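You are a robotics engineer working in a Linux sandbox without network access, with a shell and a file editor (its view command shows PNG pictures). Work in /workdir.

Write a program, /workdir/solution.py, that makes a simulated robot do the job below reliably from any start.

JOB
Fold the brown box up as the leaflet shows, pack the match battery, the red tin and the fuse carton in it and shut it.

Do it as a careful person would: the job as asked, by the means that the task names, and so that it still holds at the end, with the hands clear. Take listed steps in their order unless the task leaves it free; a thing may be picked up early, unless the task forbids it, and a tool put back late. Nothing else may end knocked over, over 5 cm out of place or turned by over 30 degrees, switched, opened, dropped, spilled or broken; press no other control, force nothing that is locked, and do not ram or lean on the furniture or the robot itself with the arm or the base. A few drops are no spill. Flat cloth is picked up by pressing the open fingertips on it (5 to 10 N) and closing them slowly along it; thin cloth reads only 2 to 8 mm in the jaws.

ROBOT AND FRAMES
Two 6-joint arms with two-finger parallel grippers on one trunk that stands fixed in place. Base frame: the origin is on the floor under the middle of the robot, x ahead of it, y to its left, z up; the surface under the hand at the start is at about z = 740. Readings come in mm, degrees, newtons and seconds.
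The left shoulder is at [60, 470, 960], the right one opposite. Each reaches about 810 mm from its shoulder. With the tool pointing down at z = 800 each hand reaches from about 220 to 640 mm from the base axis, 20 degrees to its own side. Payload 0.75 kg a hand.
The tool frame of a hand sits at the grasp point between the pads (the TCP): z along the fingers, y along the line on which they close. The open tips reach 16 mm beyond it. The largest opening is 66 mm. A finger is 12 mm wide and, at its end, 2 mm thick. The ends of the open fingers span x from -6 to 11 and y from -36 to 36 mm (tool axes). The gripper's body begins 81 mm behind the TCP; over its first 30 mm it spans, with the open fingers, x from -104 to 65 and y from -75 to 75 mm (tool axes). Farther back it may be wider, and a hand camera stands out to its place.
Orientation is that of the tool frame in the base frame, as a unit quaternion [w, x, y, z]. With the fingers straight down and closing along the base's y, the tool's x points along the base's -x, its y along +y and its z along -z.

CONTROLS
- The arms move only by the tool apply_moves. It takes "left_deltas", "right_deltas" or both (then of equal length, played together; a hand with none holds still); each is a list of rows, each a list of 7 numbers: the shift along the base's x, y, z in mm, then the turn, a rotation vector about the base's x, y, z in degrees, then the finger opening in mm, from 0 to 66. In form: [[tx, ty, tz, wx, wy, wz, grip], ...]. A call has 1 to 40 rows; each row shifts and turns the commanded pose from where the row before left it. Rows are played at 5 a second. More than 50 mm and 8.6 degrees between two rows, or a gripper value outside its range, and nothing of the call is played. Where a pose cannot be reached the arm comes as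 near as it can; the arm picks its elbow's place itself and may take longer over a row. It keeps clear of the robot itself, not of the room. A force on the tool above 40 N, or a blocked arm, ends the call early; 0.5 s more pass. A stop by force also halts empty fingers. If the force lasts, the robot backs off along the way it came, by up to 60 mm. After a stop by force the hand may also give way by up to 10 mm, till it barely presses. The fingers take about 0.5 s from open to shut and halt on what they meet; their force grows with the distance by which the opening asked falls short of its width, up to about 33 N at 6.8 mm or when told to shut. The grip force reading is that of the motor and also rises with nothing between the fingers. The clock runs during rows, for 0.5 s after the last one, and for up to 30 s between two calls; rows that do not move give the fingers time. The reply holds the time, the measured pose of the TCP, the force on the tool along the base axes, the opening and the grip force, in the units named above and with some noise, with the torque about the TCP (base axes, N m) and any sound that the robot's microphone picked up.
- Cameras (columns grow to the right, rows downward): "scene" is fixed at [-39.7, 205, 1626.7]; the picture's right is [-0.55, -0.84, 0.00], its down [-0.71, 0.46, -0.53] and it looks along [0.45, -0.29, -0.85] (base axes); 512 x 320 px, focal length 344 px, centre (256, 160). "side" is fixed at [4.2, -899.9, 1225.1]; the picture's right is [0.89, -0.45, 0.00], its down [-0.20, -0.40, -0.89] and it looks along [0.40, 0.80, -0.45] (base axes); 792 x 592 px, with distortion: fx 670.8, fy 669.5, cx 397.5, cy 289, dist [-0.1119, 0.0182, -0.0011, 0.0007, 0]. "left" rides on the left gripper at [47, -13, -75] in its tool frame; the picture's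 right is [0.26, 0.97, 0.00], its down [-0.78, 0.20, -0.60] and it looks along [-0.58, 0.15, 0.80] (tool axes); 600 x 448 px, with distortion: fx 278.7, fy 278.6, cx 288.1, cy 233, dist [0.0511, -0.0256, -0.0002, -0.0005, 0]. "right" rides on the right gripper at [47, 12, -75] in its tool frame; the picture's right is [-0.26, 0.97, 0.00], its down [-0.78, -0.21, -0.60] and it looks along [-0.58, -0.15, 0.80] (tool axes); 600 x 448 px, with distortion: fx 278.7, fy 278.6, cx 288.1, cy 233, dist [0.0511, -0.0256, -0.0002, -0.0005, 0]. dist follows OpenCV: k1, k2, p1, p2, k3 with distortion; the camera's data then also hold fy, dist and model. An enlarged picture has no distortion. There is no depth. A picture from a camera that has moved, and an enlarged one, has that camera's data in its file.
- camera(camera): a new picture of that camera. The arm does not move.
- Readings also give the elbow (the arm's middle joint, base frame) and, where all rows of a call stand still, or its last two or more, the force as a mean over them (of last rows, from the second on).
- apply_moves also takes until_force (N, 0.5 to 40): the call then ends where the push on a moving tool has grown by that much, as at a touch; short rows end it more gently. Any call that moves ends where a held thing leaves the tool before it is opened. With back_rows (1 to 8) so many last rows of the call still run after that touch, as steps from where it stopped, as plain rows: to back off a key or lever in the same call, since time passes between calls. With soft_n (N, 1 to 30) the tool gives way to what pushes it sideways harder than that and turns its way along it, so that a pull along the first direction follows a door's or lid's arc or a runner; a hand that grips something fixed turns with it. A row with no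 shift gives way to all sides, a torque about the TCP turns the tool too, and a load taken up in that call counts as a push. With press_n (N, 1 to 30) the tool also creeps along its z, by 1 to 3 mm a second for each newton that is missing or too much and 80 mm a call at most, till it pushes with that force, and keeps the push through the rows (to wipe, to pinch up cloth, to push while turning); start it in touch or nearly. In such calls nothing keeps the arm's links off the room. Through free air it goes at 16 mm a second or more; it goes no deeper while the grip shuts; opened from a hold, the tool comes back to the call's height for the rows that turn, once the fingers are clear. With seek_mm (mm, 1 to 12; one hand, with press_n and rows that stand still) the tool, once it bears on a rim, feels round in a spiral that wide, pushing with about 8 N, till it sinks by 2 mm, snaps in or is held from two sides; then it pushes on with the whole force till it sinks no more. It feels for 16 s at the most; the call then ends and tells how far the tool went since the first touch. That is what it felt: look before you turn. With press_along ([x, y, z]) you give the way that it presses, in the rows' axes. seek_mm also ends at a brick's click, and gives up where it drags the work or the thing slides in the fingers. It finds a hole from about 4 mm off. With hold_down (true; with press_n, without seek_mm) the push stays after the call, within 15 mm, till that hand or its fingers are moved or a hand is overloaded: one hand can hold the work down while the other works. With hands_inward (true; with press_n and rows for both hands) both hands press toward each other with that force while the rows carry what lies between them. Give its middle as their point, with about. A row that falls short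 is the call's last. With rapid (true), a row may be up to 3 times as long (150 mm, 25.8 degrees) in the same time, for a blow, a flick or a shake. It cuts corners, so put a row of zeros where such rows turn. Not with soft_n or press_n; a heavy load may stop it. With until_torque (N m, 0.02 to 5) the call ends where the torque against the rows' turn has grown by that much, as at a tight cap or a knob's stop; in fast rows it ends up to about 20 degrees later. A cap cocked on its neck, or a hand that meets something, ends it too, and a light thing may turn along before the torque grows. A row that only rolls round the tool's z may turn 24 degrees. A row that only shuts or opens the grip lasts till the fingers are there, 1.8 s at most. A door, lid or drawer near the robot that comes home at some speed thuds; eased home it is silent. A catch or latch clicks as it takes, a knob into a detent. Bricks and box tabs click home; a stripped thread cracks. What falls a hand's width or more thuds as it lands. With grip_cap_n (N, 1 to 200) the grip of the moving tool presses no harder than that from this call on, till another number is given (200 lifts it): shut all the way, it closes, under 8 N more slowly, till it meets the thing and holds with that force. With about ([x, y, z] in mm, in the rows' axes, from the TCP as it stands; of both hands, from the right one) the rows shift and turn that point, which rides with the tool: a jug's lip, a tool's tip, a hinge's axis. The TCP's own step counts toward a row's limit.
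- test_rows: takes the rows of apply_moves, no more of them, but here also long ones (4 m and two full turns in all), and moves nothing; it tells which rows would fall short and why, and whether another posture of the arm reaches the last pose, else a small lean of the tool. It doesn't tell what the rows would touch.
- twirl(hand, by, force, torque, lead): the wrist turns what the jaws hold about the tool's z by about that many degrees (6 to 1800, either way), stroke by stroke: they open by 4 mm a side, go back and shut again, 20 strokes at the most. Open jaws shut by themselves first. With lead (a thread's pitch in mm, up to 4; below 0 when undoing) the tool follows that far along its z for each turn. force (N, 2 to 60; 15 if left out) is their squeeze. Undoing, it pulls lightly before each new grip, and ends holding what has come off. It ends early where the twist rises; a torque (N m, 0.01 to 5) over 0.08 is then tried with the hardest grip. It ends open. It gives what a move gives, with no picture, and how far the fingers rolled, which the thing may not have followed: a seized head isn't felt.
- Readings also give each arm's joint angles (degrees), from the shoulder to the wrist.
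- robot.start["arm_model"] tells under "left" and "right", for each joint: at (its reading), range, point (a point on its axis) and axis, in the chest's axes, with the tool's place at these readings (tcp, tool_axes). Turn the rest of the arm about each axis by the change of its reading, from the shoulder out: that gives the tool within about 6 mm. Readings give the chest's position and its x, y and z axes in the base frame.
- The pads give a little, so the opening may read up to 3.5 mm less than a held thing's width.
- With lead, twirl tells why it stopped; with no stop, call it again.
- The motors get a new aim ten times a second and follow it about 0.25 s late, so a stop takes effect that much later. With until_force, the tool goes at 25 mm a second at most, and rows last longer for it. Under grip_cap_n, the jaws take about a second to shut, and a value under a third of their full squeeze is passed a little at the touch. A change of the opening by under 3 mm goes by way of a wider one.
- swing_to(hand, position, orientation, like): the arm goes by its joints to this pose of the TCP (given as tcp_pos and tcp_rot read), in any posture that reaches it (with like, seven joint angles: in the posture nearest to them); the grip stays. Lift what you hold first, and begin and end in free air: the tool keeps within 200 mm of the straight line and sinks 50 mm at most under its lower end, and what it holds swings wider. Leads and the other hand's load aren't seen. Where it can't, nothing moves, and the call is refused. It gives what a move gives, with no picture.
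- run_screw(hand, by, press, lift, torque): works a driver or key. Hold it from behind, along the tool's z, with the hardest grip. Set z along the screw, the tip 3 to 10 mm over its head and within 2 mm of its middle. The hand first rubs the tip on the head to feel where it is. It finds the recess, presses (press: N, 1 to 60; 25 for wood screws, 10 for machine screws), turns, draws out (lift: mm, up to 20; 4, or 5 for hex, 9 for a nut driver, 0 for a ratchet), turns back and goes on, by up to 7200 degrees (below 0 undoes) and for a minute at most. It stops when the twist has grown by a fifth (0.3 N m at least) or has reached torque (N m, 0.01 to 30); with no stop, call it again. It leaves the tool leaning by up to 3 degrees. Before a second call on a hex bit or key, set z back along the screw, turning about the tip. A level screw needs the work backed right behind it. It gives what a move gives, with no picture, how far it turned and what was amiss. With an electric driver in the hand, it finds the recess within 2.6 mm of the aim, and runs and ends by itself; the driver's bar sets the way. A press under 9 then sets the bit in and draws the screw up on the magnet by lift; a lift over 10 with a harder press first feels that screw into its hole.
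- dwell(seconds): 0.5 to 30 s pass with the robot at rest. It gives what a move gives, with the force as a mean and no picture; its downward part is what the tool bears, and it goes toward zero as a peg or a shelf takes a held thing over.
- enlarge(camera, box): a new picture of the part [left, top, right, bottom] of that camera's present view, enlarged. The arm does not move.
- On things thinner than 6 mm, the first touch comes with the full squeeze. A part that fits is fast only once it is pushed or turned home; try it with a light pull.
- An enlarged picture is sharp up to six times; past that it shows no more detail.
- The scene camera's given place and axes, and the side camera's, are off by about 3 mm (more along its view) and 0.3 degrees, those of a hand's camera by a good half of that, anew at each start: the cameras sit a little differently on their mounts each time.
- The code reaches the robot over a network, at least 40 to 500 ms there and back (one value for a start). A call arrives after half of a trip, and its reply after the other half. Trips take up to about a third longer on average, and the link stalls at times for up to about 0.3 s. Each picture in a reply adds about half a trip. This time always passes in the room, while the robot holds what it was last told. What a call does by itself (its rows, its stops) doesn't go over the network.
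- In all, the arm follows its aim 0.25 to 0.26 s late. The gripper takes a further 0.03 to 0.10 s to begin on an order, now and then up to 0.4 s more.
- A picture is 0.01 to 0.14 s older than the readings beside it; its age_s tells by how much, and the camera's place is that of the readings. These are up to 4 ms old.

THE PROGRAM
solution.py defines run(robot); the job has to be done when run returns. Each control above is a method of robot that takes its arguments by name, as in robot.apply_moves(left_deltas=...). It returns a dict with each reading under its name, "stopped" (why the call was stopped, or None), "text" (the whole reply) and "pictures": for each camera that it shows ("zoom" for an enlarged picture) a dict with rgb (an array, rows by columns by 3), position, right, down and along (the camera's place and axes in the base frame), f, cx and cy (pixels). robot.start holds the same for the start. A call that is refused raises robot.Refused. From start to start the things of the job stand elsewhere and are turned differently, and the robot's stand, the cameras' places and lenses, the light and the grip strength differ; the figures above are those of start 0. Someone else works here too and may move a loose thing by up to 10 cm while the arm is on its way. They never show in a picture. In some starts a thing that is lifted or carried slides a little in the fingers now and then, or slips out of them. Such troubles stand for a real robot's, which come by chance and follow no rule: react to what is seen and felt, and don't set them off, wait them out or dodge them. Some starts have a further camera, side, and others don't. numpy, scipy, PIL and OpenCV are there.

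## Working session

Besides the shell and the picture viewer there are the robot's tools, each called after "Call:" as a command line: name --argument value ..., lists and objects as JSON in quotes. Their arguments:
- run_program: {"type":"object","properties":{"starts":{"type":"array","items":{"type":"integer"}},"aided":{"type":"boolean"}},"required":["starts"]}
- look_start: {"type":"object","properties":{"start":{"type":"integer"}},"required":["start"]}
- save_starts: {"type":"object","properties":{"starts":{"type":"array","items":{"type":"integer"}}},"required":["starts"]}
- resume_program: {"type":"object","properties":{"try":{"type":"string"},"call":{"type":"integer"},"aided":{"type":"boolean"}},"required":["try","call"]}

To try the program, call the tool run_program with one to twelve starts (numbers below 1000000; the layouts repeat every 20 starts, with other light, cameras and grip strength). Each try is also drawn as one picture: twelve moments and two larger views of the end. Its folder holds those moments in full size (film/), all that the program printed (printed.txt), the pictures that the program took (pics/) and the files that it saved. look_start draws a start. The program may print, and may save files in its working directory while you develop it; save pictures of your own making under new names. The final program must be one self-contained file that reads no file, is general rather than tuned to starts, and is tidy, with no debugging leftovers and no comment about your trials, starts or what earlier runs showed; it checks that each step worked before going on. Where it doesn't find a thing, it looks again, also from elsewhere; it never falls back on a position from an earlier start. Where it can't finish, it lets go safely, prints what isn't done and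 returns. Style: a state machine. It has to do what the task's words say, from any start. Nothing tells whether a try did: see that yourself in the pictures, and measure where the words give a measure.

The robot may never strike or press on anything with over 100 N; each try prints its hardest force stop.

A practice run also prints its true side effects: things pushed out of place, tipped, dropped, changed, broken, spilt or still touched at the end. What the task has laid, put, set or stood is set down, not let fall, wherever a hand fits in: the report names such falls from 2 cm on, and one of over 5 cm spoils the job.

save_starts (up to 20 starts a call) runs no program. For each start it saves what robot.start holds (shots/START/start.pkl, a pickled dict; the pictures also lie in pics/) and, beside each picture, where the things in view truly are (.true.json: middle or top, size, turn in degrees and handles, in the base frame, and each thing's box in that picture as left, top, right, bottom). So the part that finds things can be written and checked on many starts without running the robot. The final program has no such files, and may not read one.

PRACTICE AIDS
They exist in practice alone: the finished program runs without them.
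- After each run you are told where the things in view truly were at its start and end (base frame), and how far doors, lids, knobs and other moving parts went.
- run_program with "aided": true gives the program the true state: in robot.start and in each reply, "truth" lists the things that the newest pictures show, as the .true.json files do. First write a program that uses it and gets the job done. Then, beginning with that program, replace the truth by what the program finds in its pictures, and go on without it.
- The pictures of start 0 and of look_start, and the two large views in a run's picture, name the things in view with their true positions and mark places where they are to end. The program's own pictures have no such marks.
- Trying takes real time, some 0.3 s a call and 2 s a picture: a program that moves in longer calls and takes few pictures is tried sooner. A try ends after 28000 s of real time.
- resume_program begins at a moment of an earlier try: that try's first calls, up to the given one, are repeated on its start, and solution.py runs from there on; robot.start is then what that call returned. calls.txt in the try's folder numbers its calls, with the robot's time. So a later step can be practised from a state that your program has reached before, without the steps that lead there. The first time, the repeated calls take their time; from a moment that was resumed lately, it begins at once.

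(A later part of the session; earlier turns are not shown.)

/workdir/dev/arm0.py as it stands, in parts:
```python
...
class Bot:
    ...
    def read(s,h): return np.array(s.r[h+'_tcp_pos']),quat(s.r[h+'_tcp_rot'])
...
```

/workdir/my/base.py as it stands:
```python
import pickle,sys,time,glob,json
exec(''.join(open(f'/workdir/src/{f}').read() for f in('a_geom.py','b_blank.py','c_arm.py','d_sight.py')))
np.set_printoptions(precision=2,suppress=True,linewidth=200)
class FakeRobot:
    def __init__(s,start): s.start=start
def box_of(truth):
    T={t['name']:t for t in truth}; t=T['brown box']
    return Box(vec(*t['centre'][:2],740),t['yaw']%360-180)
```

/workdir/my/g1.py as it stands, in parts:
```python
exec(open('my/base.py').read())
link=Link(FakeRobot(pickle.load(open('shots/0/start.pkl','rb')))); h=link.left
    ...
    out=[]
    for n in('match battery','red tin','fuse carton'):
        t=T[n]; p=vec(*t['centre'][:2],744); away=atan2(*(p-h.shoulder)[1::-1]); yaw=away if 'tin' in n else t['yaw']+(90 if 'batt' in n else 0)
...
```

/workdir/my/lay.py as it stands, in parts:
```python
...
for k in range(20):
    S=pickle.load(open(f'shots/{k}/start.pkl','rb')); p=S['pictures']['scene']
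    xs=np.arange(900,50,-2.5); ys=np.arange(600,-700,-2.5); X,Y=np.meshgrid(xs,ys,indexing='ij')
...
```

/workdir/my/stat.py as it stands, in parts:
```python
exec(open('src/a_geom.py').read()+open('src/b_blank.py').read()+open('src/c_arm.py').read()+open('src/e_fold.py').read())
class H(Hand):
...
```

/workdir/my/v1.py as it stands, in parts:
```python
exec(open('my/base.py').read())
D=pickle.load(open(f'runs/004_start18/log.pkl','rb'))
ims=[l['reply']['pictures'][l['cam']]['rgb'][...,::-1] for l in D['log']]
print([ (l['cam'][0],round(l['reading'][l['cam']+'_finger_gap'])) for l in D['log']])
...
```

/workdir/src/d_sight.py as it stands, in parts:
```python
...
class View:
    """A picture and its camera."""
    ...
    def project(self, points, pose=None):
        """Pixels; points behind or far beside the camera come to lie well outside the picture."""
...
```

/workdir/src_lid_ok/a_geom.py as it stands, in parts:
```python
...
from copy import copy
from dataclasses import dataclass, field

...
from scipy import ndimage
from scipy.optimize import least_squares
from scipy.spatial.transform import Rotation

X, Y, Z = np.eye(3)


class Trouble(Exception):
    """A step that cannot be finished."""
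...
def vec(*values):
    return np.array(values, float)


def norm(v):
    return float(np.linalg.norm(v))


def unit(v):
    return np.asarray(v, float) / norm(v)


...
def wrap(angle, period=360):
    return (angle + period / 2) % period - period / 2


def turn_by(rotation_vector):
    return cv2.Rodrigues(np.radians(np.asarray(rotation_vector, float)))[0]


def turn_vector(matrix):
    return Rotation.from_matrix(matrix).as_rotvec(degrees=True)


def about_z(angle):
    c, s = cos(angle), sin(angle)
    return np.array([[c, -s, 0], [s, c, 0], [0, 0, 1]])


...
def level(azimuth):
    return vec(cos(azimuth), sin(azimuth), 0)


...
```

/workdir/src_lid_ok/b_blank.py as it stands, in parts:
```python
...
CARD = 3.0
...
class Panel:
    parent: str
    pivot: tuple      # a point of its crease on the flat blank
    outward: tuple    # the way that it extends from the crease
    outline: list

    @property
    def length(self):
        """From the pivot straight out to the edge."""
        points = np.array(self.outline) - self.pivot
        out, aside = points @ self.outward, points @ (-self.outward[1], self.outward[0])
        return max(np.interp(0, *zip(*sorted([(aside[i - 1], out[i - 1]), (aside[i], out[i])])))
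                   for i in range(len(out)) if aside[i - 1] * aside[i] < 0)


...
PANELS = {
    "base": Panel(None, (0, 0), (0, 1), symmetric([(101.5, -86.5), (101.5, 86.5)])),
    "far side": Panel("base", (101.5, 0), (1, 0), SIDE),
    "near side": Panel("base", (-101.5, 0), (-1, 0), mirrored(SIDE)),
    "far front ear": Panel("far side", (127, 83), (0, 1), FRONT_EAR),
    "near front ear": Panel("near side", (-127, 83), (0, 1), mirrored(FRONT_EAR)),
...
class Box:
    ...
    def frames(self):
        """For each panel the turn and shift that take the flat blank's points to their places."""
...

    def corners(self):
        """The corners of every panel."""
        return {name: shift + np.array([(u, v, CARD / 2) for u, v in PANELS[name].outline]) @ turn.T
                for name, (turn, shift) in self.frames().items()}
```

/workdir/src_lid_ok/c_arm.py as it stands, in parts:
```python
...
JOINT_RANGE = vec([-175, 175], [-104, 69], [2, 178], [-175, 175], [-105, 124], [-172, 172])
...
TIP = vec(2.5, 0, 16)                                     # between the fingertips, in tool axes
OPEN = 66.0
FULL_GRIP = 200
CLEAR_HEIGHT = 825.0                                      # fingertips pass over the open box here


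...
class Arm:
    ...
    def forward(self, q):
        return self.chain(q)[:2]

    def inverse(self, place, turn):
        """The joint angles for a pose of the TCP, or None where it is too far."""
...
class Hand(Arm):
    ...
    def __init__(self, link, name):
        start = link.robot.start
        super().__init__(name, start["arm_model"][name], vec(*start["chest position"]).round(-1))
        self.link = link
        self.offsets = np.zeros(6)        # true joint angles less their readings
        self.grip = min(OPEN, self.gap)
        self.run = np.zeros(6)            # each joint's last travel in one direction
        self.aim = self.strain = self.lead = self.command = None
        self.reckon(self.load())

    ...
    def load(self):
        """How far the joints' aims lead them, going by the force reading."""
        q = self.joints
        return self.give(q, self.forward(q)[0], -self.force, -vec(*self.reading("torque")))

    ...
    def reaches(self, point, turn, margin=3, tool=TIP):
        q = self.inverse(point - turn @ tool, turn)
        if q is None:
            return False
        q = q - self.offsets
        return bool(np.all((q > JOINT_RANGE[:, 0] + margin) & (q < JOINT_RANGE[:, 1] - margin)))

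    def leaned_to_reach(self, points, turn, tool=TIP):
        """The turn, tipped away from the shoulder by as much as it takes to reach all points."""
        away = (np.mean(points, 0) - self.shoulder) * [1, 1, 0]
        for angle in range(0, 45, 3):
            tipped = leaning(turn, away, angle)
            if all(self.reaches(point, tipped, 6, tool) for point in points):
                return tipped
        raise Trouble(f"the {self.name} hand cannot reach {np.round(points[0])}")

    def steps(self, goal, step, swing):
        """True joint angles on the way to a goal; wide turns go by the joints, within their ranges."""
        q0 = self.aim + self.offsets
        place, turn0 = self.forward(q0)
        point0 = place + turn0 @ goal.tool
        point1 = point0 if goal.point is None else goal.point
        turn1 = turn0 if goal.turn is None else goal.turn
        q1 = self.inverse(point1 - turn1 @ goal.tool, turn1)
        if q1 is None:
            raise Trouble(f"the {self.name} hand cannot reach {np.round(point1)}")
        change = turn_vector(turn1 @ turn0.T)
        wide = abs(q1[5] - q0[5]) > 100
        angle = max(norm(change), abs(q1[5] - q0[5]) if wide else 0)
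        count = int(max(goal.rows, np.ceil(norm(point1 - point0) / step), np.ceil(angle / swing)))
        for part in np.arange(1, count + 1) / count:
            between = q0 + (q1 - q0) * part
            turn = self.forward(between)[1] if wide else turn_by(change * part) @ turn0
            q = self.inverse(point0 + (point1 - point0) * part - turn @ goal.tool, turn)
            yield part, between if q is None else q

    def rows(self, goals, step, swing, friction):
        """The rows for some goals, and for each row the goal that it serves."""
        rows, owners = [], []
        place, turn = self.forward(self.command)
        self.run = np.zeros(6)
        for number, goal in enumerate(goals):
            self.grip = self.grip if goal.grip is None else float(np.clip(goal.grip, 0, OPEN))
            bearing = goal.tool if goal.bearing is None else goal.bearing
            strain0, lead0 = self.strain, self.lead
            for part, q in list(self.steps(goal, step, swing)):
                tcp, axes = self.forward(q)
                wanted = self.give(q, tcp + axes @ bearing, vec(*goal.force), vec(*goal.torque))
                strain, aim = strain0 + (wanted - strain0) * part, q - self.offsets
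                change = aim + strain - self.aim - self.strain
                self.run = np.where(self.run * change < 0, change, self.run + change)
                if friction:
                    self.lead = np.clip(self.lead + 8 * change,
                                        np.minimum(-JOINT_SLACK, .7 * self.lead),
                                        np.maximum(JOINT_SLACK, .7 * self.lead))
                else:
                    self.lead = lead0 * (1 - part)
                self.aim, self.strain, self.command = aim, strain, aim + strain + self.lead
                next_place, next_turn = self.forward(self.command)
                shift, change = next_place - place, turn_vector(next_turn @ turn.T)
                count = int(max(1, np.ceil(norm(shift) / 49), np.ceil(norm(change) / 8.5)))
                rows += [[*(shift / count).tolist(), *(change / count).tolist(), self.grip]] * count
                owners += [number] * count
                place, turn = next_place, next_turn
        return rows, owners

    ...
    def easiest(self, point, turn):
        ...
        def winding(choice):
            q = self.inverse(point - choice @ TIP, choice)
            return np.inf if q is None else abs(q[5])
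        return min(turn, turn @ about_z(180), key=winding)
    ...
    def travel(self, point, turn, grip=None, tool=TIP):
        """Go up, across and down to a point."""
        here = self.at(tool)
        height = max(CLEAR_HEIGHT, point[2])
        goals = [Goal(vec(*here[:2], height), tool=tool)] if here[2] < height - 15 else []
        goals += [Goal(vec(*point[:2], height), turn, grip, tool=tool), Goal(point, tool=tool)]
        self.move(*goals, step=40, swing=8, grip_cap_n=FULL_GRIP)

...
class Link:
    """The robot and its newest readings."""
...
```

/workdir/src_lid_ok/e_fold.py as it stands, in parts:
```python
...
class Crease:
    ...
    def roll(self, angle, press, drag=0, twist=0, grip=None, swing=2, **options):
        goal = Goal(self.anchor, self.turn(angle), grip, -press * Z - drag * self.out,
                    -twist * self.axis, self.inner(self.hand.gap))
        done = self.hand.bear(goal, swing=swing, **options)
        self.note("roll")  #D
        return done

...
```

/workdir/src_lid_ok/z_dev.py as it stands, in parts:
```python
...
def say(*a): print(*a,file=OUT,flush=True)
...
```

View /workdir/my/a.png

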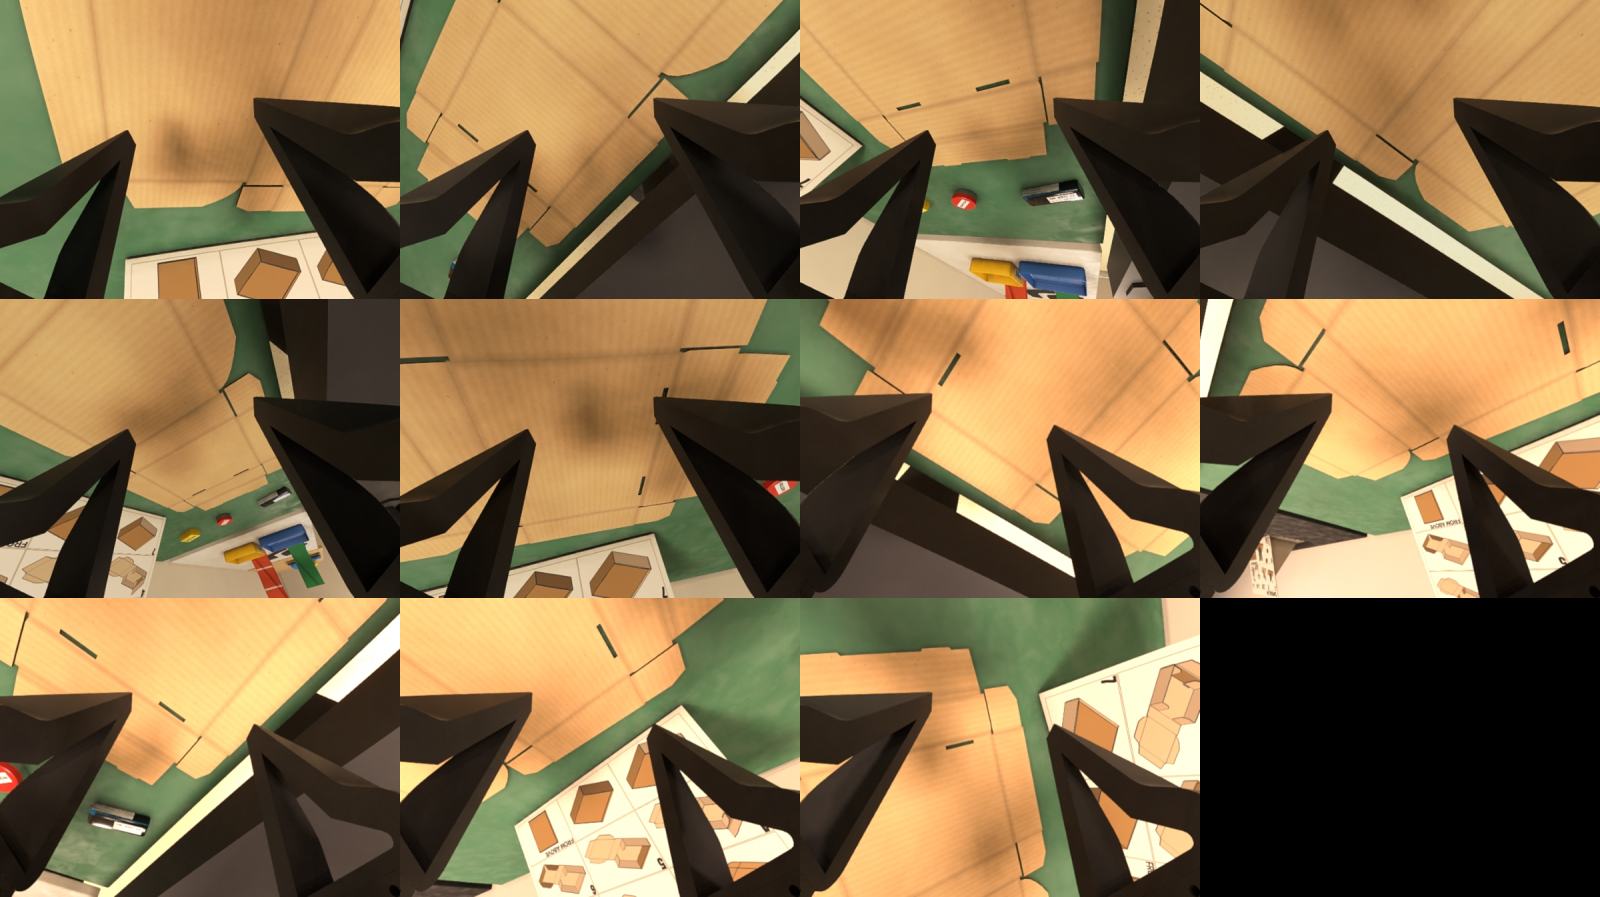

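```bash
cd /workdir; cat >> my/base.py <<'E'
def truth_of(k):
    T={}
    for f in glob.glob(f'/workdir/shots/{k}/pics/*.true.json'):
        d=json.load(open(f)); d=d if isinstance(d,list) else d.get('things',d)
        for t in d: T[t['name']]=t
    return T
E
cat > my/v2.py <<'E'
exec(open('my/base.py').read())
tiles=[]
for k in range(20):
    S=pickle.load(open(f'shots/{k}/start.pkl','rb')); row=[]; T=truth_of(k)
    for n in('match battery','red tin','fuse carton'):
        p=np.zeros((120,120,3),'u1'); best=0
        for cam in('left','right','side','scene'):
            if cam not in S['pictures']: continue
            v=View(S['pictures'][cam]); P=vec(*T[n]['centre']); c=v.project(P); im=S['pictures'][cam]['rgb']; w=190*v.focal[0]/norm(P-v.place)
            if not(20<c[0]<im.shape[1]-20 and 20<c[1]<im.shape[0]-20): continue
            m=cv2.getRectSubPix(v.mat,(int(w),int(w)),tuple(c)).mean()
            if w*(m>.45)+m>best:
                best=w*(m>.45)+m; p=cv2.resize(cv2.getRectSubPix(im,(int(w),int(w)),tuple(c)),(120,120),interpolation=cv2.INTER_CUBIC)[...,::-1].copy(); cv2.putText(p,f'{k}{cam[:2]}',(2,12),0,.45,(255,255,255),1)
        row.append(p)
    tiles.append(np.hstack(row))
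cv2.imwrite('my/a.png',np.vstack([np.hstack(tiles[i:i+4]) for i in range(0,20,4)]))
E
python3 my/v2.py
```

```text
(no output)
```

View /workdir/my/a.png

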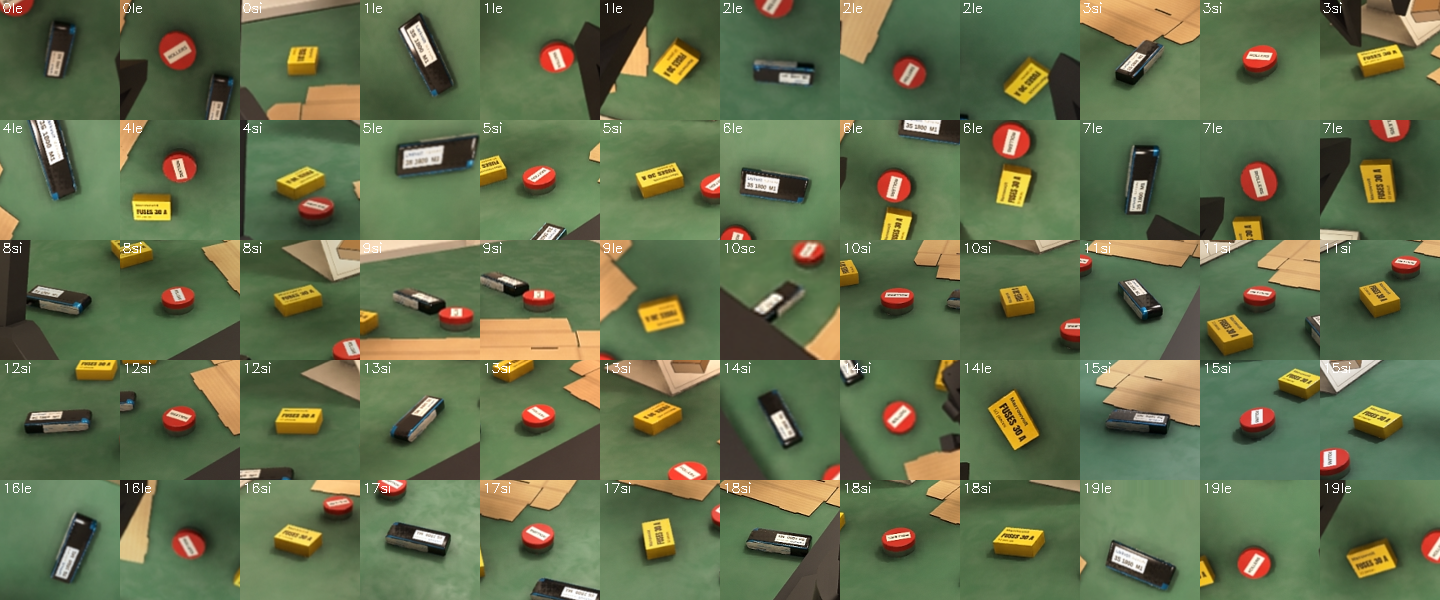

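```bash
cd /workdir; cp -r src src_prevision; python3 - <<'E'
import pickle
D=pickle.load(open('runs/004_start18/log.pkl','rb')); print(D['log'][0]['reply'].keys(), D['log'][0]['reply']['text'][:300])
s=open('src/c_arm.py').read()
s=s.replace('''CLEAR_HEIGHT = 825.0                                      # fingertips pass over the open box here
''','''CLEAR_HEIGHT = TABLE + 85                                 # fingertips pass over the open box here

# A hand's errors: of its joint readings, of its shoulder's place, of its camera's place and aim,
# and the pixels by which its pictures make the card look wider.
OFFSETS, STAND, MOUNT, AIM, BLOOM = slice(0, 6), slice(6, 9), slice(9, 12), slice(12, 15), 15
ERROR_SPREAD = vec(1.2, .7, .7, 3, 3, 3, 6, 6, 2, 1.2, 1.2, 2, .25, .25, .1, 1)
''')
s=s.replace("        self.offsets = np.zeros(6)        # true joint angles less their readings\n","        self.errors = np.zeros(len(ERROR_SPREAD))\n")
s=s.replace('''    @property
    def pose(self):
        return self.forward(self.joints + self.offsets)
''','''    def actual(self, joints, errors=None):
        """Where the tool truly is at these joint readings."""
        errors = self.errors if errors is None else errors
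        place, turn = self.forward(joints + errors[OFFSETS])
        return place + errors[STAND], turn

    def solve(self, point, turn, tool=TIP):
        """The joint readings at which the tool's point truly lies there, or None."""
        q = self.inverse(point - turn @ tool - self.errors[STAND], turn)
        return None if q is None else q - self.errors[OFFSETS]

    @property
    def pose(self):
        return self.actual(self.joints)
''')
s=s.replace('''        q = self.inverse(point - turn @ tool, turn)
        if q is None:
            return False
        q = q - self.offsets
        return bool(np.all((q > JOINT_RANGE[:, 0] + margin) & (q < JOINT_RANGE[:, 1] - margin)))
''','''        q = self.solve(point, turn, tool)
        return q is not None and bool(np.all((q > JOINT_RANGE[:, 0] + margin)
                                             & (q < JOINT_RANGE[:, 1] - margin)))
''')
s=s.replace("for angle in range(0, 45, 3):","for angle in range(0, 55, 3):")
a=s.index('        """True joint angles on the way'); b=s.index('    def rows(self')
s=s[:a]+'''        """Joint readings on the way to a goal; wide turns go by the joints, within their ranges."""
        q0 = self.aim
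        place, turn0 = self.actual(q0)
        point0 = place + turn0 @ goal.tool
        point1 = point0 if goal.point is None else goal.point
        turn1 = turn0 if goal.turn is None else goal.turn
        q1 = self.solve(point1, turn1, goal.tool)
        if q1 is None:
            raise Trouble(f"the {self.name} hand cannot reach {np.round(point1)}")
        change = turn_vector(turn1 @ turn0.T)
        wide = abs(q1[5] - q0[5]) > 100
        angle = max(norm(change), abs(q1[5] - q0[5]) if wide else 0)
        count = int(max(goal.rows, np.ceil(norm(point1 - point0) / step), np.ceil(angle / swing)))
        for part in np.arange(1, count + 1) / count:
            between = q0 + (q1 - q0) * part
            turn = self.actual(between)[1] if wide else turn_by(change * part) @ turn0
            q = self.solve(point0 + (point1 - point0) * part, turn, goal.tool)
            yield part, between if q is None else q

'''+s[b:]
s=s.replace('''            for part, q in list(self.steps(goal, step, swing)):
                tcp, axes = self.forward(q)
''','''            for part, aim in list(self.steps(goal, step, swing)):
                q = aim + self.errors[OFFSETS]
                tcp, axes = self.forward(q)
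''').replace("strain, aim = strain0 + (wanted - strain0) * part, q - self.offsets","strain = strain0 + (wanted - strain0) * part")
s=s.replace("q = self.inverse(point - choice @ TIP, choice)\n            return np.inf","q = self.solve(point, choice)\n            return np.inf")
open('src/c_arm.py','w').write(s)
s=open('src/a_geom.py').read()
s=s.replace("from scipy.optimize import least_squares\n","").replace("X, Y, Z = np.eye(3)\n","X, Y, Z = np.eye(3)\nTABLE = 740.0\n")
open('src/a_geom.py','w').write(s)
s=open('src/b_blank.py').read()
s=s.replace('''        return {name: shift + np.array([(u, v, CARD / 2) for u, v in PANELS[name].outline]) @ turn.T
                for name, (turn, shift) in self.frames().items()}
''','''        return [shift + np.array([(u, v, CARD / 2) for u, v in PANELS[name].outline]) @ turn.T
                for name, (turn, shift) in self.frames().items()]

    def bent(self, **angles):
        return Box(self.centre, self.yaw, {**self.angle, **angles})

    @staticmethod
    def shades(view):
        """How much each pixel speaks for lying on the box, and for lying beside it."""
        return view.card - view.mat, view.mat - view.card


# ---------------------------------------------------------------- the things to pack

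@dataclass
class Item:
    name: str
    size: tuple               # length, width and height
    colour: str
    berth: tuple              # its place in the box
    centre: np.ndarray = None  # the middle of its underside
    yaw: float = 0.0           # the way that its length lies

    @property
    def round(self):
        return self.size[0] == self.size[1]

    def moved(self, centre, yaw):
        return replace(self, centre=vec(*centre[:2], self.centre[2]), yaw=yaw)

    @property
    def footprint(self):
        ring = ([level(angle) for angle in range(0, 360, 20)] if self.round
                else [X + Y, Y - X, -X - Y, X - Y])
        return self.centre + (np.array(ring) * self.size / 2) @ about_z(self.yaw).T

    def corners(self):
        """The corners of every face."""
        low = self.footprint
        high = low + self.size[2] * Z
        return [high] + [np.array([low[i - 1], low[i], high[i], high[i - 1]]) for i in range(len(low))]

    def shades(self, view):
        """How much each pixel speaks for lying on the item, and for lying beside it."""
        own = getattr(view, self.colour)
        labelled = own if self.colour == "plain" else 1.5 * own + .2 * view.plain
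        ground = view.mat + view.card
        return labelled - ground - (view.red + view.yellow) * (1 - own), ground - own
''').replace("    def corners(self):\n        \"\"\"The corners of every panel.","    def corners(self):\n        \"\"\"The corners of every panel.")
open('src/b_blank.py','w').write(s)
s=open('src/a_geom.py').read().replace("import dataclass, field","import dataclass, field, replace"); open('src/a_geom.py','w').write(s)
E
cat > src/d_sight.py <<'E'

# ---------------------------------------------------------------- pictures

def sample(image, pixels, outside=0.0):
    return ndimage.map_coordinates(image, [pixels[..., 1], pixels[..., 0]], order=1, cval=outside)


def filled(shape, polygons):
    mask = np.zeros(shape, np.uint8)
    for polygon in polygons:
        cv2.fillPoly(mask, [np.round(np.clip(polygon, -2e3, 3e3) * 16).astype(np.int32)], 1, shift=4)
    return mask


class View:
    """A picture, its pixels sorted by colour, and its camera."""

    def __init__(self, picture, hand=None):
        self.focal = vec(picture["f"], picture.get("fy", picture["f"]))
        self.middle = vec(picture["cx"], picture["cy"])
        self.distortion = vec(*picture.get("dist", [0] * 5))
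        self.place = vec(*picture["position"])
        self.axes = np.column_stack([picture[key] for key in ("right", "down", "along")])
        self.hand = hand
        if hand:
            place, turn = hand.read_pose
            self.joints = hand.joints
            self.place, self.axes = (self.place - place) @ turn, turn.T @ self.axes
        self.rgb = picture["rgb"]  #D
        r, g, b = np.moveaxis(cv2.GaussianBlur(picture["rgb"].astype(np.float32), (0, 0), .7), 2, 0)
        mat = (g - r > .07 * (g + r) + 2) & (g > 1.1 * b)
        red = (r > 2.1 * g) & (r > 50)
        yellow = (r > .95 * g) & (g > .62 * r) & (b < .34 * g) & (r > 60)
        card = (r > .97 * g) & (b < .86 * r) & (r > 45) & (r - b > 22) & ~red & ~yellow
        plain = ~(mat | red | yellow | card)
        patches, _ = ndimage.label(ndimage.binary_opening(plain, iterations=2))
        border = np.r_[patches[0], patches[-1], patches[:, 0], patches[:, -1]]
        reaches_out = ndimage.binary_dilation(np.isin(patches, border[border > 0]), iterations=2)
        self.warmth = r - g
        self.mat, self.red, self.yellow, self.card = np.float32([mat, red, yellow, card])
        self.plain = np.float32(plain * np.where(reaches_out, .2, 1))

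    def pose(self, errors=None):
        if not self.hand:
            return self.place, self.axes
        errors = self.hand.errors if errors is None else errors
        place, turn = self.hand.actual(self.joints, errors)
        return place + turn @ (self.place + errors[MOUNT]), turn @ turn_by(errors[AIM]) @ self.axes

    def project(self, points, pose=None):
        """Pixels; points behind or far beside the camera come to lie well outside the picture."""
        place, axes = pose or self.pose()
        seen = (points - place) @ axes
        depth = np.maximum(seen[..., 2], np.linalg.norm(seen[..., :2], axis=-1) / 2.2 + 1e-6)
        x, y = seen[..., 0] / depth, seen[..., 1] / depth
        k1, k2, p1, p2, k3 = self.distortion
        r = np.minimum(x * x + y * y, 2)
        grow = 1 + r * (k1 + r * (k2 + r * k3))
        return self.middle + self.focal * np.stack([x * grow + 2 * p1 * x * y + p2 * (r + 2 * x * x),
                                                    y * grow + 2 * p2 * x * y + p1 * (r + 2 * y * y)], -1)

    def cover(self, thing):
        """The part of the picture that a thing fills."""
        pose, parts = self.pose(), np.arange(4)[:, None] / 4
        return filled(self.mat.shape, [
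            self.project((a[:, None] + parts * (np.roll(a, -1, 0) - a)[:, None]).reshape(-1, 3), pose)
            for a in thing.corners()])

    def from_above(self, images, centre, cell, half):
        """Images of this view laid onto the level of a centre, in a square around it."""
        steps = np.arange(-half, half + 1) * cell
        pixels = np.float32(self.project(centre + steps[:, None, None] * Y + steps[:, None] * X))
        return [cv2.remap(image, pixels, None, cv2.INTER_LINEAR) for image in images]

    def shadow(self, thing, centre, cell, half):
        """The part of such a square that a thing hides."""
        eye = self.pose()[0]
        cast = [eye + (a - eye) * (centre[2] - eye[2]) / np.minimum(a[:, 2:] - eye[2], -20)
                for a in thing.corners()]
        return filled((2 * half + 1,) * 2, [(a - centre)[:, :2] / cell + half for a in cast])

    def edges(self, pixels, normals, reach):
        """Where the card ends and the mat begins, along each normal; NaN where that is not seen."""
        steps = np.arange(-reach - 4, reach + 4.1, .5)
        line = pixels[:, None] + steps[:, None] * normals[:, None]
        warmth, card, mat = (sample(image, line) for image in (self.warmth, self.card, self.mat))
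        k = np.arange(8, len(steps) - 9)
        outside = warmth[:, k + 7]
        half = (outside + np.maximum(warmth[:, k - 6], 0)) / 2
        before, after = warmth[:, k] - half, warmth[:, k + 1] - half
        crossing = (before > 0) & (after <= 0) & (card[:, k - 7] > .5) & (mat[:, k + 7] > .5)
        offsets = np.where(crossing, steps[k] + .5 * before / np.maximum(before - after, 1e-6), np.inf)
        nearest = offsets[np.arange(len(pixels)), abs(offsets).argmin(1)]
        return np.where(np.isfinite(nearest), nearest, np.nan)


def search(thing, views, radius, turns, cell):
    """The place within a radius, and the turn, at which a thing's shape best fits the views.

    The score is 1 where all of the thing and of the ground around it is seen in every view.
    """
    points = np.concatenate(thing.corners())
    centre = vec(*thing.centre[:2], points[:, 2].mean() if isinstance(thing, Item) else TABLE)
    extent = np.linalg.norm(points - centre, axis=1).max()
    rim, half, reach = max(2, int(extent / 12 / cell)), int((1.2 * extent + 25) / cell), int(radius / cell)
    maps = [view.from_above(thing.shades(view), centre, cell, half + reach) for view in views]
    best = -np.inf, thing
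    for turn in turns:
        turned, scores = thing.moved(thing.centre, thing.yaw + turn), 0
        for view, images in zip(views, maps):
            inside = view.shadow(turned, centre, cell, half)
            beside = cv2.dilate(inside, np.ones((3, 3)), iterations=rim) - inside
            for image, mask in zip(images, (inside, beside)):
                scores += cv2.matchTemplate(image, np.float32(mask / max(1, mask.sum())), cv2.TM_CCORR)
        row, column = np.unravel_index(scores.argmax(), scores.shape)
        score = scores[row, column] / (2 * len(views))
        if score > best[0]:
            best = score, turned.moved(thing.centre + cell * vec(column - reach, row - reach, 0), turned.yaw)
    return best


def rim_points():
    """Points along the edges of all panels: the panel's number, the point and the outward normal."""
    numbers, points, normals = [], [], []
    for number, panel in enumerate(PANELS.values()):
        corners = np.array(panel.outline, float)
        for a, b in zip(corners, np.roll(corners, -1, 0)):
            count = int(norm(b - a) / 6)
            along = unit(b - a)
            normal = vec(along[1], -along[0]) * np.sign(cv2.contourArea(np.float32(corners), True))
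            for part in (np.arange(count) + .5) / max(count, 1):
                numbers.append(number)
                points.append([*(a + (b - a) * part), CARD / 2])
                normals.append([*normal, 0])
    return np.array(numbers), np.array(points), np.array(normals)


RIM_PANEL, RIM, RIM_NORMAL = rim_points()


def placed(box, panels, points):
    turns, shifts = (np.array(part)[panels] for part in zip(*box.frames().values()))
    return np.einsum("nij,nj->ni", turns, points) + shifts


class Outline:
    """Points of the box's outline against the mat, paired with where a view shows them."""

    def __init__(self, view, box, reach):
        pose = view.pose()
        points = placed(box, RIM_PANEL, RIM)
        face, outward = (placed(box, RIM_PANEL, RIM + way) - points for way in (Z, RIM_NORMAL))
        tangent = np.cross(face, outward)
        across = np.cross(points - pose[0], tangent)
        across /= np.linalg.norm(across, axis=1, keepdims=True)
        across *= np.sign((across * outward).sum(1, keepdims=True))
        edge = np.sign((across * face).sum(1, keepdims=True)) * CARD / 2
        points += edge * face
        pixels = view.project(points, pose)
        along = view.project(points + tangent, pose) - pixels
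        normals = along[:, ::-1] * [1, -1] / (np.linalg.norm(along, axis=1, keepdims=True) + 1e-9)
        normals *= np.sign((normals * (view.project(points + across, pose) - pixels)).sum(1, keepdims=True))
        covered = view.cover(box)
        free = np.flatnonzero(np.all([sample(covered, pixels + step * normals, 1) == 0
                                      for step in (2, 4, 6)], 0))
        pixels, normals = pixels[free], normals[free]
        offsets = view.edges(pixels, normals, reach)
        found = np.isfinite(offsets)
        belied = ((sample(view.mat, pixels - 5 * normals) > .5) & (sample(view.mat, pixels + 5 * normals) > .5)
                  | np.all([sample(view.card, pixels + step * normals) > .5 for step in (-5, 3, 5, 7)], 0))
        self.belied = int((belied & ~found).sum())
        self.view, self.panels, self.normals = view, RIM_PANEL[free[found]], normals[found]
        self.points = (RIM + edge * Z)[free[found]]
        self.pixels = pixels[found] + offsets[found, None] * self.normals
        self.scale = ((points[free[found]] - pose[0]) @ pose[1][:, 2]) / view.focal[0]

    def misses(self, box, errors):
        """By how many mm the picture's edge lies outside each point."""
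        pixels = self.view.project(placed(box, self.panels, self.points), self.view.pose(errors))
        return (((self.pixels - pixels) * self.normals).sum(1) - errors[BLOOM]) * self.scale


class Sight:
    """Finds things with the hands' cameras, and learns the hands' errors from the box's outline."""

    NOISE = 2.5                           # mm, of one point of the outline; they err together

    def __init__(self, link):
        self.link, self.hands = link, [link.left, link.right]
        self.mount = {hand: View(link.robot.start["pictures"][hand.name], hand) for hand in self.hands}
        self.forget()

    def forget(self):
        self.doubt = np.diag(np.tile(ERROR_SPREAD, 2) ** 2)
        for hand in self.hands:
            hand.errors = np.zeros(len(ERROR_SPREAD))

    def picture(self, hand):
        return View(self.link.robot.camera(camera=hand.name)["pictures"][hand.name], hand)

    def fixed_views(self):
        return [View(self.link.robot.camera(camera=name)["pictures"][name])
                for name in self.link.robot.start["pictures"] if name not in ("left", "right")]

    def view_from(self, hand, eye, target, across):
        """A picture from as near the eye as the hand gets, the target just over the fingers in it."""
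        mount, gaze = self.mount[hand], unit(vec(0, -.3, 1))
        eye = vec(np.clip(eye[0], 235, 460), *eye[1:])
        home = unit((hand.shoulder - eye) * [1, 1, 0])
        shifts = [back * home - down * Z for back in range(-90, 520, 30) for down in (0, 40, 80)]
        for shift in sorted(shifts, key=norm):
            along, choices = unit(target - eye - shift), []
            for flip in (1, -1):
                right = flip * unit(across - (across @ along) * along)
                turn = (np.column_stack([right, np.cross(along, right), along])
                        @ np.array([X, np.cross(gaze, X), gaze]) @ mount.axes.T)
                if hand.reaches(eye + shift, turn, 8, mount.place):
                    choices.append((abs(hand.solve(eye + shift, turn, mount.place)[5]), flip, turn))
            if choices and eye[2] + shift[2] > TABLE + 190:
                turn = min(choices)[2]
                hand.travel(eye + shift + turn @ (TIP - mount.place), turn, OPEN)
                break
        return self.picture(hand)

    def adjust(self, box, views, spread, reaches):
        """Fit the box's place, the angles in `spread` and the hands' errors to the outline."""
        names, size = list(spread), len(ERROR_SPREAD)
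        count = 3 + len(names)
        prior = np.r_[box.centre[:2], box.yaw, [box.angle[name] for name in names],
                      self.hands[0].errors, self.hands[1].errors]
        weight = np.diag(np.r_[vec(30, 30, 8, *spread.values()) ** -2, np.zeros(2 * size)])
        weight[count:, count:] = np.linalg.inv(self.doubt)

        def shaped(x):
            return box.moved(x[:2], x[2]).bent(**dict(zip(names, x[3:count])))

        def linearised(outline, x):
            first = count + size * self.hands.index(outline.view.hand)
            misses, slopes = outline.misses(shaped(x), x[first:first + size]), np.zeros((len(x), len(outline.scale)))
            for i in [*range(count), *range(first, first + size)]:
                y = x + .01 * np.eye(len(x))[i]
                slopes[i] = (outline.misses(shaped(y), y[first:first + size]) - misses) / .01
            return misses, slopes.T

        x = prior
        for reach in reaches:
            misses, slopes = map(np.concatenate, zip(*[linearised(Outline(view, shaped(x), reach), x)
                                                       for view in views]))
            change = np.zeros(len(x))
            for _ in range(8):
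                trust = self.NOISE ** -2 / (1 + ((misses + slopes @ change) / max(1, reach / 4)) ** 2)
                information = slopes.T @ (trust[:, None] * slopes) + weight
                change = -np.linalg.solve(information, slopes.T @ (trust * misses) + weight @ (x - prior))
            x = x + change
            self.hands[0].errors, self.hands[1].errors = x[count:].reshape(2, size)
        return shaped(x), np.linalg.inv(information)[count:, count:]

    @staticmethod
    def agreement(box, views, within=2.5):
        """How many points of the outline the views bear out, and how many they belie."""
        outlines = [Outline(view, box, 6) for view in views]
        misses = np.concatenate([o.misses(box, o.view.hand.errors) for o in outlines])
        near = int((abs(misses) < within).sum())
        return near, len(misses) - near + sum(o.belied for o in outlines)

    def fit(self, box, views, loose=(), reaches=(12, 8, 5, 5)):
        """The box as the views show it, or None; the loose panels may stand at any angle."""
        errors = [hand.errors for hand in self.hands]
        spread = {name: 12 if name in loose else 4 for name in PANELS if name in loose or box.angle[name]}
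        expected = box
        for some in (reaches[:-3], reaches[-3:]):
            for name in loose:
                box = self.swung(box, views, name, expected.angle[name])
            for hand, before in zip(self.hands, errors):
                hand.errors = before if loose else hand.errors
            box, doubt = self.adjust(box, views, spread, some)
        seen, belied = self.agreement(box, views)
        say("   fit", seen, belied)  #D
        if seen > max(30, 2.5 * belied):
            self.doubt = doubt + np.diag(np.tile(ERROR_SPREAD, 2) ** 2) / 2500
            return box
        for hand, before in zip(self.hands, errors):
            hand.errors = before
        return None

    @staticmethod
    def swung(box, views, name, expected):
        """The box with one panel at the angle at which it covers the most card and the least mat."""
        def score(angle):
            state = box.bent(**{name: angle})
            return (sum(float((view.cover(state) * (view.card - view.mat)).sum()) for view in views)
                    - 3 * abs(angle - expected))
        return box.bent(**{name: max([expected, *range(0, 115, 6)], key=score)})
E
cat > my/f1.py <<'E'
exec(open('my/base.py').read())
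ITEMS=[Item('match battery',(96,34,19),'plain',(0,-40)),Item('red tin',(50,50,22),'red',(-42,20)),Item('fuse carton',(62,42,21),'yellow',(38,20))]
for k in range(20):
    S=pickle.load(open(f'shots/{k}/start.pkl','rb')); T=truth_of(k); link=Link(FakeRobot(S)); t=time.time()
    views=[View(p,getattr(link,n,None)) for n,p in S['pictures'].items()]
    sc,b=search(Box(vec(370,-130,740),0),views,320,range(-180,180,6),8); tb=T['brown box']
    out=f"{k} {sc:.2f} {b.centre[:2]-tb['centre'][:2]} {wrap(b.yaw-tb['yaw']-180):.0f} t{time.time()-t:.1f}"
    for it in ITEMS:
        it.centre=vec(430,150,740); sc,f=search(it,[v for v in views if not v.hand],330,[0] if it.round else range(0,180,15),4); tt=T[it.name]
        out+=f" | {sc:.2f} {(f.centre[:2]-tt['centre'][:2]).round()} {0 if it.round else wrap(f.yaw-tt['yaw']-(90 if 'batt' in it.name else 0),180):.0f}"
    print(out,f't{time.time()-t:.1f}')
E
python3 my/f1.py
```

```text
dict_keys(['stopped', 'text', 'taken', 'truth', 'pictures']) taken
0 0.45 [11. -1.] 3 t0.8 | 0.34 [ -1. -20.] -22 | 0.51 [-1. -4.] 0 | 0.85 [ 3. -3.] 9 t0.9
1 0.47 [-12.   2.] 2 t0.8 | 0.41 [-5. -2.] 5 | 0.55 [ 2. -3.] 0 | 0.58 [-6. 10.] 0 t0.9
2 0.49 [16. -4.] -1 t0.8 | 0.47 [8. 0.] -1 | 0.45 [ 7. -2.] 0 | 0.56 [3. 3.] 0 t0.9
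3 0.44 [1. 5.] 5 t0.8 | 0.55 [2. 7.] -6 | 0.51 [-3.  3.] 0 | 0.68 [-7.  3.] -1 t0.8
4 0.53 [7. 7.] 4 t0.8 | 0.41 [ 1. -4.] -3 | 0.47 [-4. -2.] 0 | 0.61 [-9.  2.] 6 t0.8
5 0.46 [4. 5.] 2 t0.8 | 0.29 [309.  81.] 41 | 0.45 [-3.  4.] 0 | 0.55 [-8.  7.] 4 t0.8
6 0.48 [9. 1.] 3 t0.7 | 0.54 [-3. -4.] -7 | 0.48 [-3. -1.] 0 | 0.29 [-176.   27.] 89 t0.8
7 0.51 [3. 0.] 0 t0.7 | 0.50 [0. 2.] 0 | 0.52 [1. 7.] 0 | 0.80 [-7.  5.] -2 t0.8
8 0.45 [6. 5.] 2 t0.7 | 0.35 [-222. -375.] 30 | 0.31 [ 4. -1.] 0 | 0.69 [-11.   5.] -4 t0.8
9 0.56 [ 4. 10.] 1 t0.7 | 0.55 [4. 0.] -8 | 0.42 [2. 6.] 0 | 0.45 [2. 7.] 13 t0.8
10 0.48 [4. 3.] -1 t0.7 | 0.31 [434.  50.] 34 | 0.50 [2. 8.] 0 | 0.53 [-3.  8.] -4 t0.8
11 0.55 [15. -5.] -3 t0.7 | 0.58 [ 6. -2.] -1 | 0.38 [-1. -2.] 0 | 0.49 [ 5. -3.] 5 t0.8
12 0.47 [9. 6.] 4 t0.7 | 0.55 [-5.  4.] 7 | 0.52 [0. 3.] 0 | 0.83 [-5.  2.] 0 t0.8
13 0.36 [11.  4.] 0 t0.8 | 0.37 [-3. 13.] 2 | 0.50 [ 0. -1.] 0 | 0.51 [3. 2.] 5 t0.8
14 0.46 [10. -1.] 2 t0.8 | 0.63 [ 0. -3.] -10 | 0.46 [-1. -1.] 0 | 0.49 [-4. -4.] 2 t0.8
15 0.47 [-2. -4.] 0 t0.8 | 0.61 [-4. -6.] 6 | 0.57 [-2. -2.] 0 | 0.48 [-3.  3.] 10 t0.8
16 0.50 [-4.  9.] 0 t0.8 | 0.39 [  -5. -231.] -88 | 0.41 [ 2. 12.] 0 | 0.49 [-6. 13.] -4 t0.8
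17 0.55 [3. 4.] 3 t0.7 | 0.68 [-1.  1.] 3 | 0.51 [ 1. -2.] 0 | 0.36 [-2. 14.] 13 t0.8
18 0.49 [-2.  7.] 1 t0.7 | 0.28 [ 1. 13.] 0 | 0.48 [-4.  3.] 0 | 0.82 [-6.  7.] -5 t0.8
19 0.41 [1. 2.] 3 t0.7 | 0.32 [ -2. -20.] -14 | 0.28 [  4. -16.] 0 | 0.20 [-303.  216.] -53 t0.8
```

```bash
cd /workdir; for r in 049 050 056 057 058 059 060; do echo "#### $r"; awk '/^def run\(/{f=1} f' runs/${r}_start15/solution.py; done; cut -c1-230 runs/057_start15/dbg.txt | tail -32;  cut -c1-230 runs/058_start15/dbg.txt
```

```text
#### 049
def run(robot):
    link=setup(robot,15); L,R=link.left,link.right
    look=lambda: link.robot.camera(camera='scene')
    look(); c=pinch_wall(R,true_box(),'near side'); carry_box(R,true_box(),(375,-225),0); c.leave()
    look(); b=true_box(); R.travel(vec(330,-350,850),upright(Y))
    pin(L,b.at(0,184,3),b.way(0,-1),42,OPEN)
    for n in('near back ear','far back ear','far front ear','near front ear'):
        twist_ear(R,b,n)
    L.bear(Goal(L.at()+4*Z,rows=2)); L.rise(830); L.travel(vec(300,250,900),upright(-Y))
    look(); c=pinch_wall(R,true_box(),'near side'); carry_box(R,true_box(),(340,-30),8); c.leave()
    R.travel(vec(330,-300,900),upright(Y))
    zoom(link,true_box().at(0,0,30),w=140); note('end')
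#### 050
def run(robot):
    link=setup(robot,15); L,R=link.left,link.right
    look=lambda: link.robot.camera(camera='scene')
    look(); link.robot.camera(camera='side'); c=raise_panel(L,'inner',0,45); c.leave()
    zoom(link,true_box().at(0,70,40))
    look(); b=true_box(); pin(R,b.at(0,-35,3),b.way(0,1),30,18)
    look(); roll_front(L,true_box())
    L.bear(Goal(L.at()+2*Z,grip=36,rows=2)); L.rise(850); R.rise(850); look(); note('end')
    zoom(link,true_box().at(0,70,40))
#### 056
def run(robot):
    link=setup(robot,15); L,R=link.left,link.right; L.grip=0
    look=lambda: link.robot.camera(camera='scene')
    look(); b=true_box(); out=b.way(0,1); t=L.easiest(L.at(),upright(b.way(1,0))); p=b.at(46,85,6)
    def show(k): q=L.pose[1]; note(k+' %.1f'%(atan2(q[:,2]@out,-q[2,2])),L); say([k for k in link.reply if not k.startswith(('left','right'))],link.reply['text'][-90:].replace('\n','|'))
    R.bear(Goal(R.at()+10*Z,rows=2)); R.rise(850); show('free')
    L.push(Goal(p,leaning(t,out,-3),rows=4)); show('back')
    L.push(Goal(rows=3),grip_cap_n=200); show('hard')
    for a in(0,3,6,9,11):
        L.push(Goal(p,leaning(t,out,a),force=-10*Z,rows=2)); show('roll')
    L.bear(Goal(L.at()+2*Z,t,rows=3),Goal(grip=30,rows=3),grip_cap_n=200); note('end')
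    L.rise(850); L.travel(vec(300,250,900),upright(-Y)); note('end')
    zoom(link,true_box().at(0,70,40))
    R.travel(b.at(0,-40,40),leaning(upright(b.way(0,-1)),out,25),66); link.robot.camera(camera='right')
#### 057
def run(robot):
    link=setup(robot,15); L,R=link.left,link.right; L.grip=0
    look=lambda: link.robot.camera(camera='scene')
    look(); b=true_box(); out=b.way(0,1); t=L.easiest(L.at(),upright(b.way(1,0))); p=b.at(46,85,6)
    def show(k): q=L.pose[1]; note(k+' %.1f'%(atan2(q[:,2]@out,-q[2,2])),L)
    L.bear(Goal(L.at()+2*Z,t,rows=3),grip_cap_n=200); show('straight')
    L.push(Goal(grip=30,rows=3)); show('open'); say(link.reply['text'])
    L.push(Goal(grip=50,rows=3)); show('open')
    L.move(Goal(L.at()+20*Z,rows=2)); show('up')
    L.move(Goal(L.at()+50*Z,rows=2)); show('up')
    zoom(link,true_box().at(0,70,40))
#### 058
def run(robot):
    link=setup(robot,15); L,R=link.left,link.right; L.grip=0
    look=lambda: link.robot.camera(camera='scene')
    look(); b=true_box()
    L.push(Goal(grip=0,rows=5),grip_cap_n=8); note('light',L)
    R.push(Goal(b.at(-84,81,57)))
    for f in(36,46,56,66):
        R.bear(Goal(R.at(),force=-25*Z,rows=2)); R.push(Goal(force=-f*Z),Goal(force=-f*Z,rows=2)); note('press %d'%f,R)
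    R.bear(Goal(R.at()+10*Z,rows=2)); R.rise(850); note('off',L)
    L.bear(Goal(L.at()+2*Z,grip=20,rows=2),grip_cap_n=200); note('open',L)
    L.bear(Goal(L.at(),grip=50,rows=2)); note('open',L)
#### 059
def run(robot):
    link=setup(robot,15); L,R=link.left,link.right
    look=lambda: link.robot.camera(camera='scene')
    look(); b=true_box()
    R.travel(vec(350,-300,860),upright(Y))
    L.push(Goal(b.at(45,83,27),grip=20,rows=2),Goal(grip=0,rows=2)); carry_box(L,b,(368,-30),6)
    L.bear(Goal(L.at()+2*Z,rows=2),Goal(grip=36,rows=2)); L.rise(850); L.travel(vec(300,250,900),upright(-Y))
    for n in('far wing','near wing'):
        look(); c=raise_panel(R,n); c.overbend(47,.5); c.squash(160); c.leave()
    look(); c=raise_panel(R,'flap'); c.overbend(47,.5); c.leave()
    R.travel(vec(250,-400,900),upright(Y))
    zoom(link,true_box().at(0,-150,30),w=150); note('end')
#### 060
def run(robot):
    link=setup(robot,15); L,R=link.left,link.right
    look=lambda: link.robot.camera(camera='scene')
    look(); b=true_box()
    R.travel(vec(350,-330,860),upright(Y))
    c=pinch_wall(L,b,'front',height=24); carry_box(L,b,(385,-10),3); c.leave(); L.travel(vec(300,250,900),upright(-Y))
    look(); c=raise_panel(R,'near wing'); c.overbend(47,.5); c.squash(163); c.leave()
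    look(); c=raise_panel(R,'flap'); c.overbend(47,.5); c.leave()
    R.travel(vec(250,-400,900),upright(Y))
    zoom(link,true_box().at(0,-150,30),w=150); note('end')
2 405.0 straight 1.4 [45.  86.3  5.4] F [  6.6 -10.6   2.4] g 8.2 33.2 front:90 inner:114 top:66 fs:88 ns:88 fbe:82 nbe:83 back:-1 | 350 -58 5 tilt 1
3 406.5 open 1.4 [46.4 96.   5.7] F [ 5.1 -6.3  1.7] g 30.3 0.1 front:90 inner:114 top:66 fs:88 ns:88 fbe:82 nbe:83 back:-1 | 352 -67 6 tilt 1
clock: 406.5
left_tcp_pos: [389.9, 25.8, 756.9]
left_tcp_rot: [0.01, -0.017, 1.0, 0.005]
left_force: [5.7, -5.7, 1.7]
left_mean force: [5.58, -6.8, 2.37]
left_torque: [0.18, -0.1, -0.03]
left_finger_gap: 30.3
left_gripper_force: 0.1
left_joint angles: [53.9, 55.2, 0.0, 59.7, -1.4, 65.0, 56.3]
left_elbow: [226.1, 242.3, 1085.0]
right_tcp_pos: [261.8, 7.4, 862.4]
right_tcp_rot: [-0.124, 0.69, 0.704, 0.112]
right_force: [0.6, 1.8, -2.7]
right_mean force: [1.19, 1.8, -2.83]
right_torque: [0.04, -0.03, -0.02]
right_finger_gap: 9.7
right_gripper_force: 0.0
right_joint angles: [63.5, 28.8, 0.0, 89.7, 13.4, 45.5, 144.2]
right_elbow: [149.3, -293.1, 1193.7]
left joints allow a turn about the tool's z of: [230.0, -110.0]
chest position: [0.1, -0.1, 960.1]
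chest axes: [[1.0, 0.0, 0.0], [0.0, 1.0, 0.0], [0.0, 0.0, 1.0]]
4 407.9 open 1.5 [ 45.9 105.9   6. ] F [ 2.4 -3.4  2.3] g 50.1 0.0 front:90 inner:114 top:66 fs:88 ns:88 fbe:82 nbe:83 back:-1 | 354 -76 6 tilt 1
5 408.9 up 2.6 [ 46.1 105.9  11.2] F [ 5.5 -9.9 -4.8] g 50.4 0.1 front:90 inner:114 top:66 fs:88 ns:88 fbe:82 nbe:83 back:-2 | 347 -67 6 tilt 1
6 410.2 up 2.8 [ 45.6 106.4  59.9] F [ 0.5  0.  -8.4] g 50.4 0.3 front:90 inner:114 top:66 fs:88 ns:88 fbe:82 nbe:83 back:-2 | 348 -66 6 tilt 1
2 379.7 light [45.8 86.  27.7] F [0.4 0.9 4.4] g 8.7 8.6 inner:120 top:60 front:90 nfe:90 ns:88 fs:88 nbe:83 fbe:82 | 351 -57 5
5 382.8 press 36 [-82.   83.7  58.2] F [-0.9  0.7 20.9] g 9.6 0.0 inner:118 top:61 front:90 nfe:90 ns:88 fs:88 nbe:83 fbe:82 | 351 -57 5
7 385.0 press 46 [-82.1  81.9  57.3] F [ 2.5  7.4 35.3] g 9.6 0.0 inner:110 top:71 front:90 nfe:90 ns:88 fs:88 nbe:83 fbe:82 | 351 -56 5
   >> right hand out of reach, approached as far as the arm can: row 1 (row 1: the arm would meet the robot's body; short by 17.0 mm and 2.0 degrees) | heard: click, click | stopped in row 2 (right hand): the force on the tool pas
9 387.2 press 56 [-82.   81.4  56.1] F [-0.6 -0.9  3.4] g 9.6 0.0 inner:99 top:81 front:90 nfe:90 ns:89 fs:89 nbe:83 fbe:82 | 351 -56 5
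   >> right hand out of reach, approached as far as the arm can: row 2 (row 2: the arm would meet the robot's body; short by 7.0 mm and 1.0 degrees) | stopped in row 3 (right hand): the force on the tool passed its limit at 45 N (
11 389.5 press 66 [-82.   82.1  56. ] F [-1.4  0.2  1.7] g 9.5 0.0 inner:97 top:84 front:90 nfe:90 ns:89 fs:89 nbe:83 fbe:82 | 351 -57 5
13 391.5 off [45.5 85.9 26.9] F [-1.1 -0.   0.1] g 9.0 9.4 inner:97 top:84 front:90 nfe:90 ns:89 fs:89 nbe:83 fbe:82 | 351 -57 5
14 392.6 open [41.9 83.6 27.1] F [-0.2 -0.2 -0.1] g 20.2 0.0 inner:98 top:82 front:90 nfe:90 ns:89 fs:89 nbe:83 fbe:82 | 351 -57 5
15 393.8 open [41.3 83.6 26.7] F [ 4.  -5.8 -0.7] g 49.9 0.0 inner:98 top:82 front:90 nfe:90 ns:89 fs:89 nbe:83 fbe:82 | 351 -57 5
```

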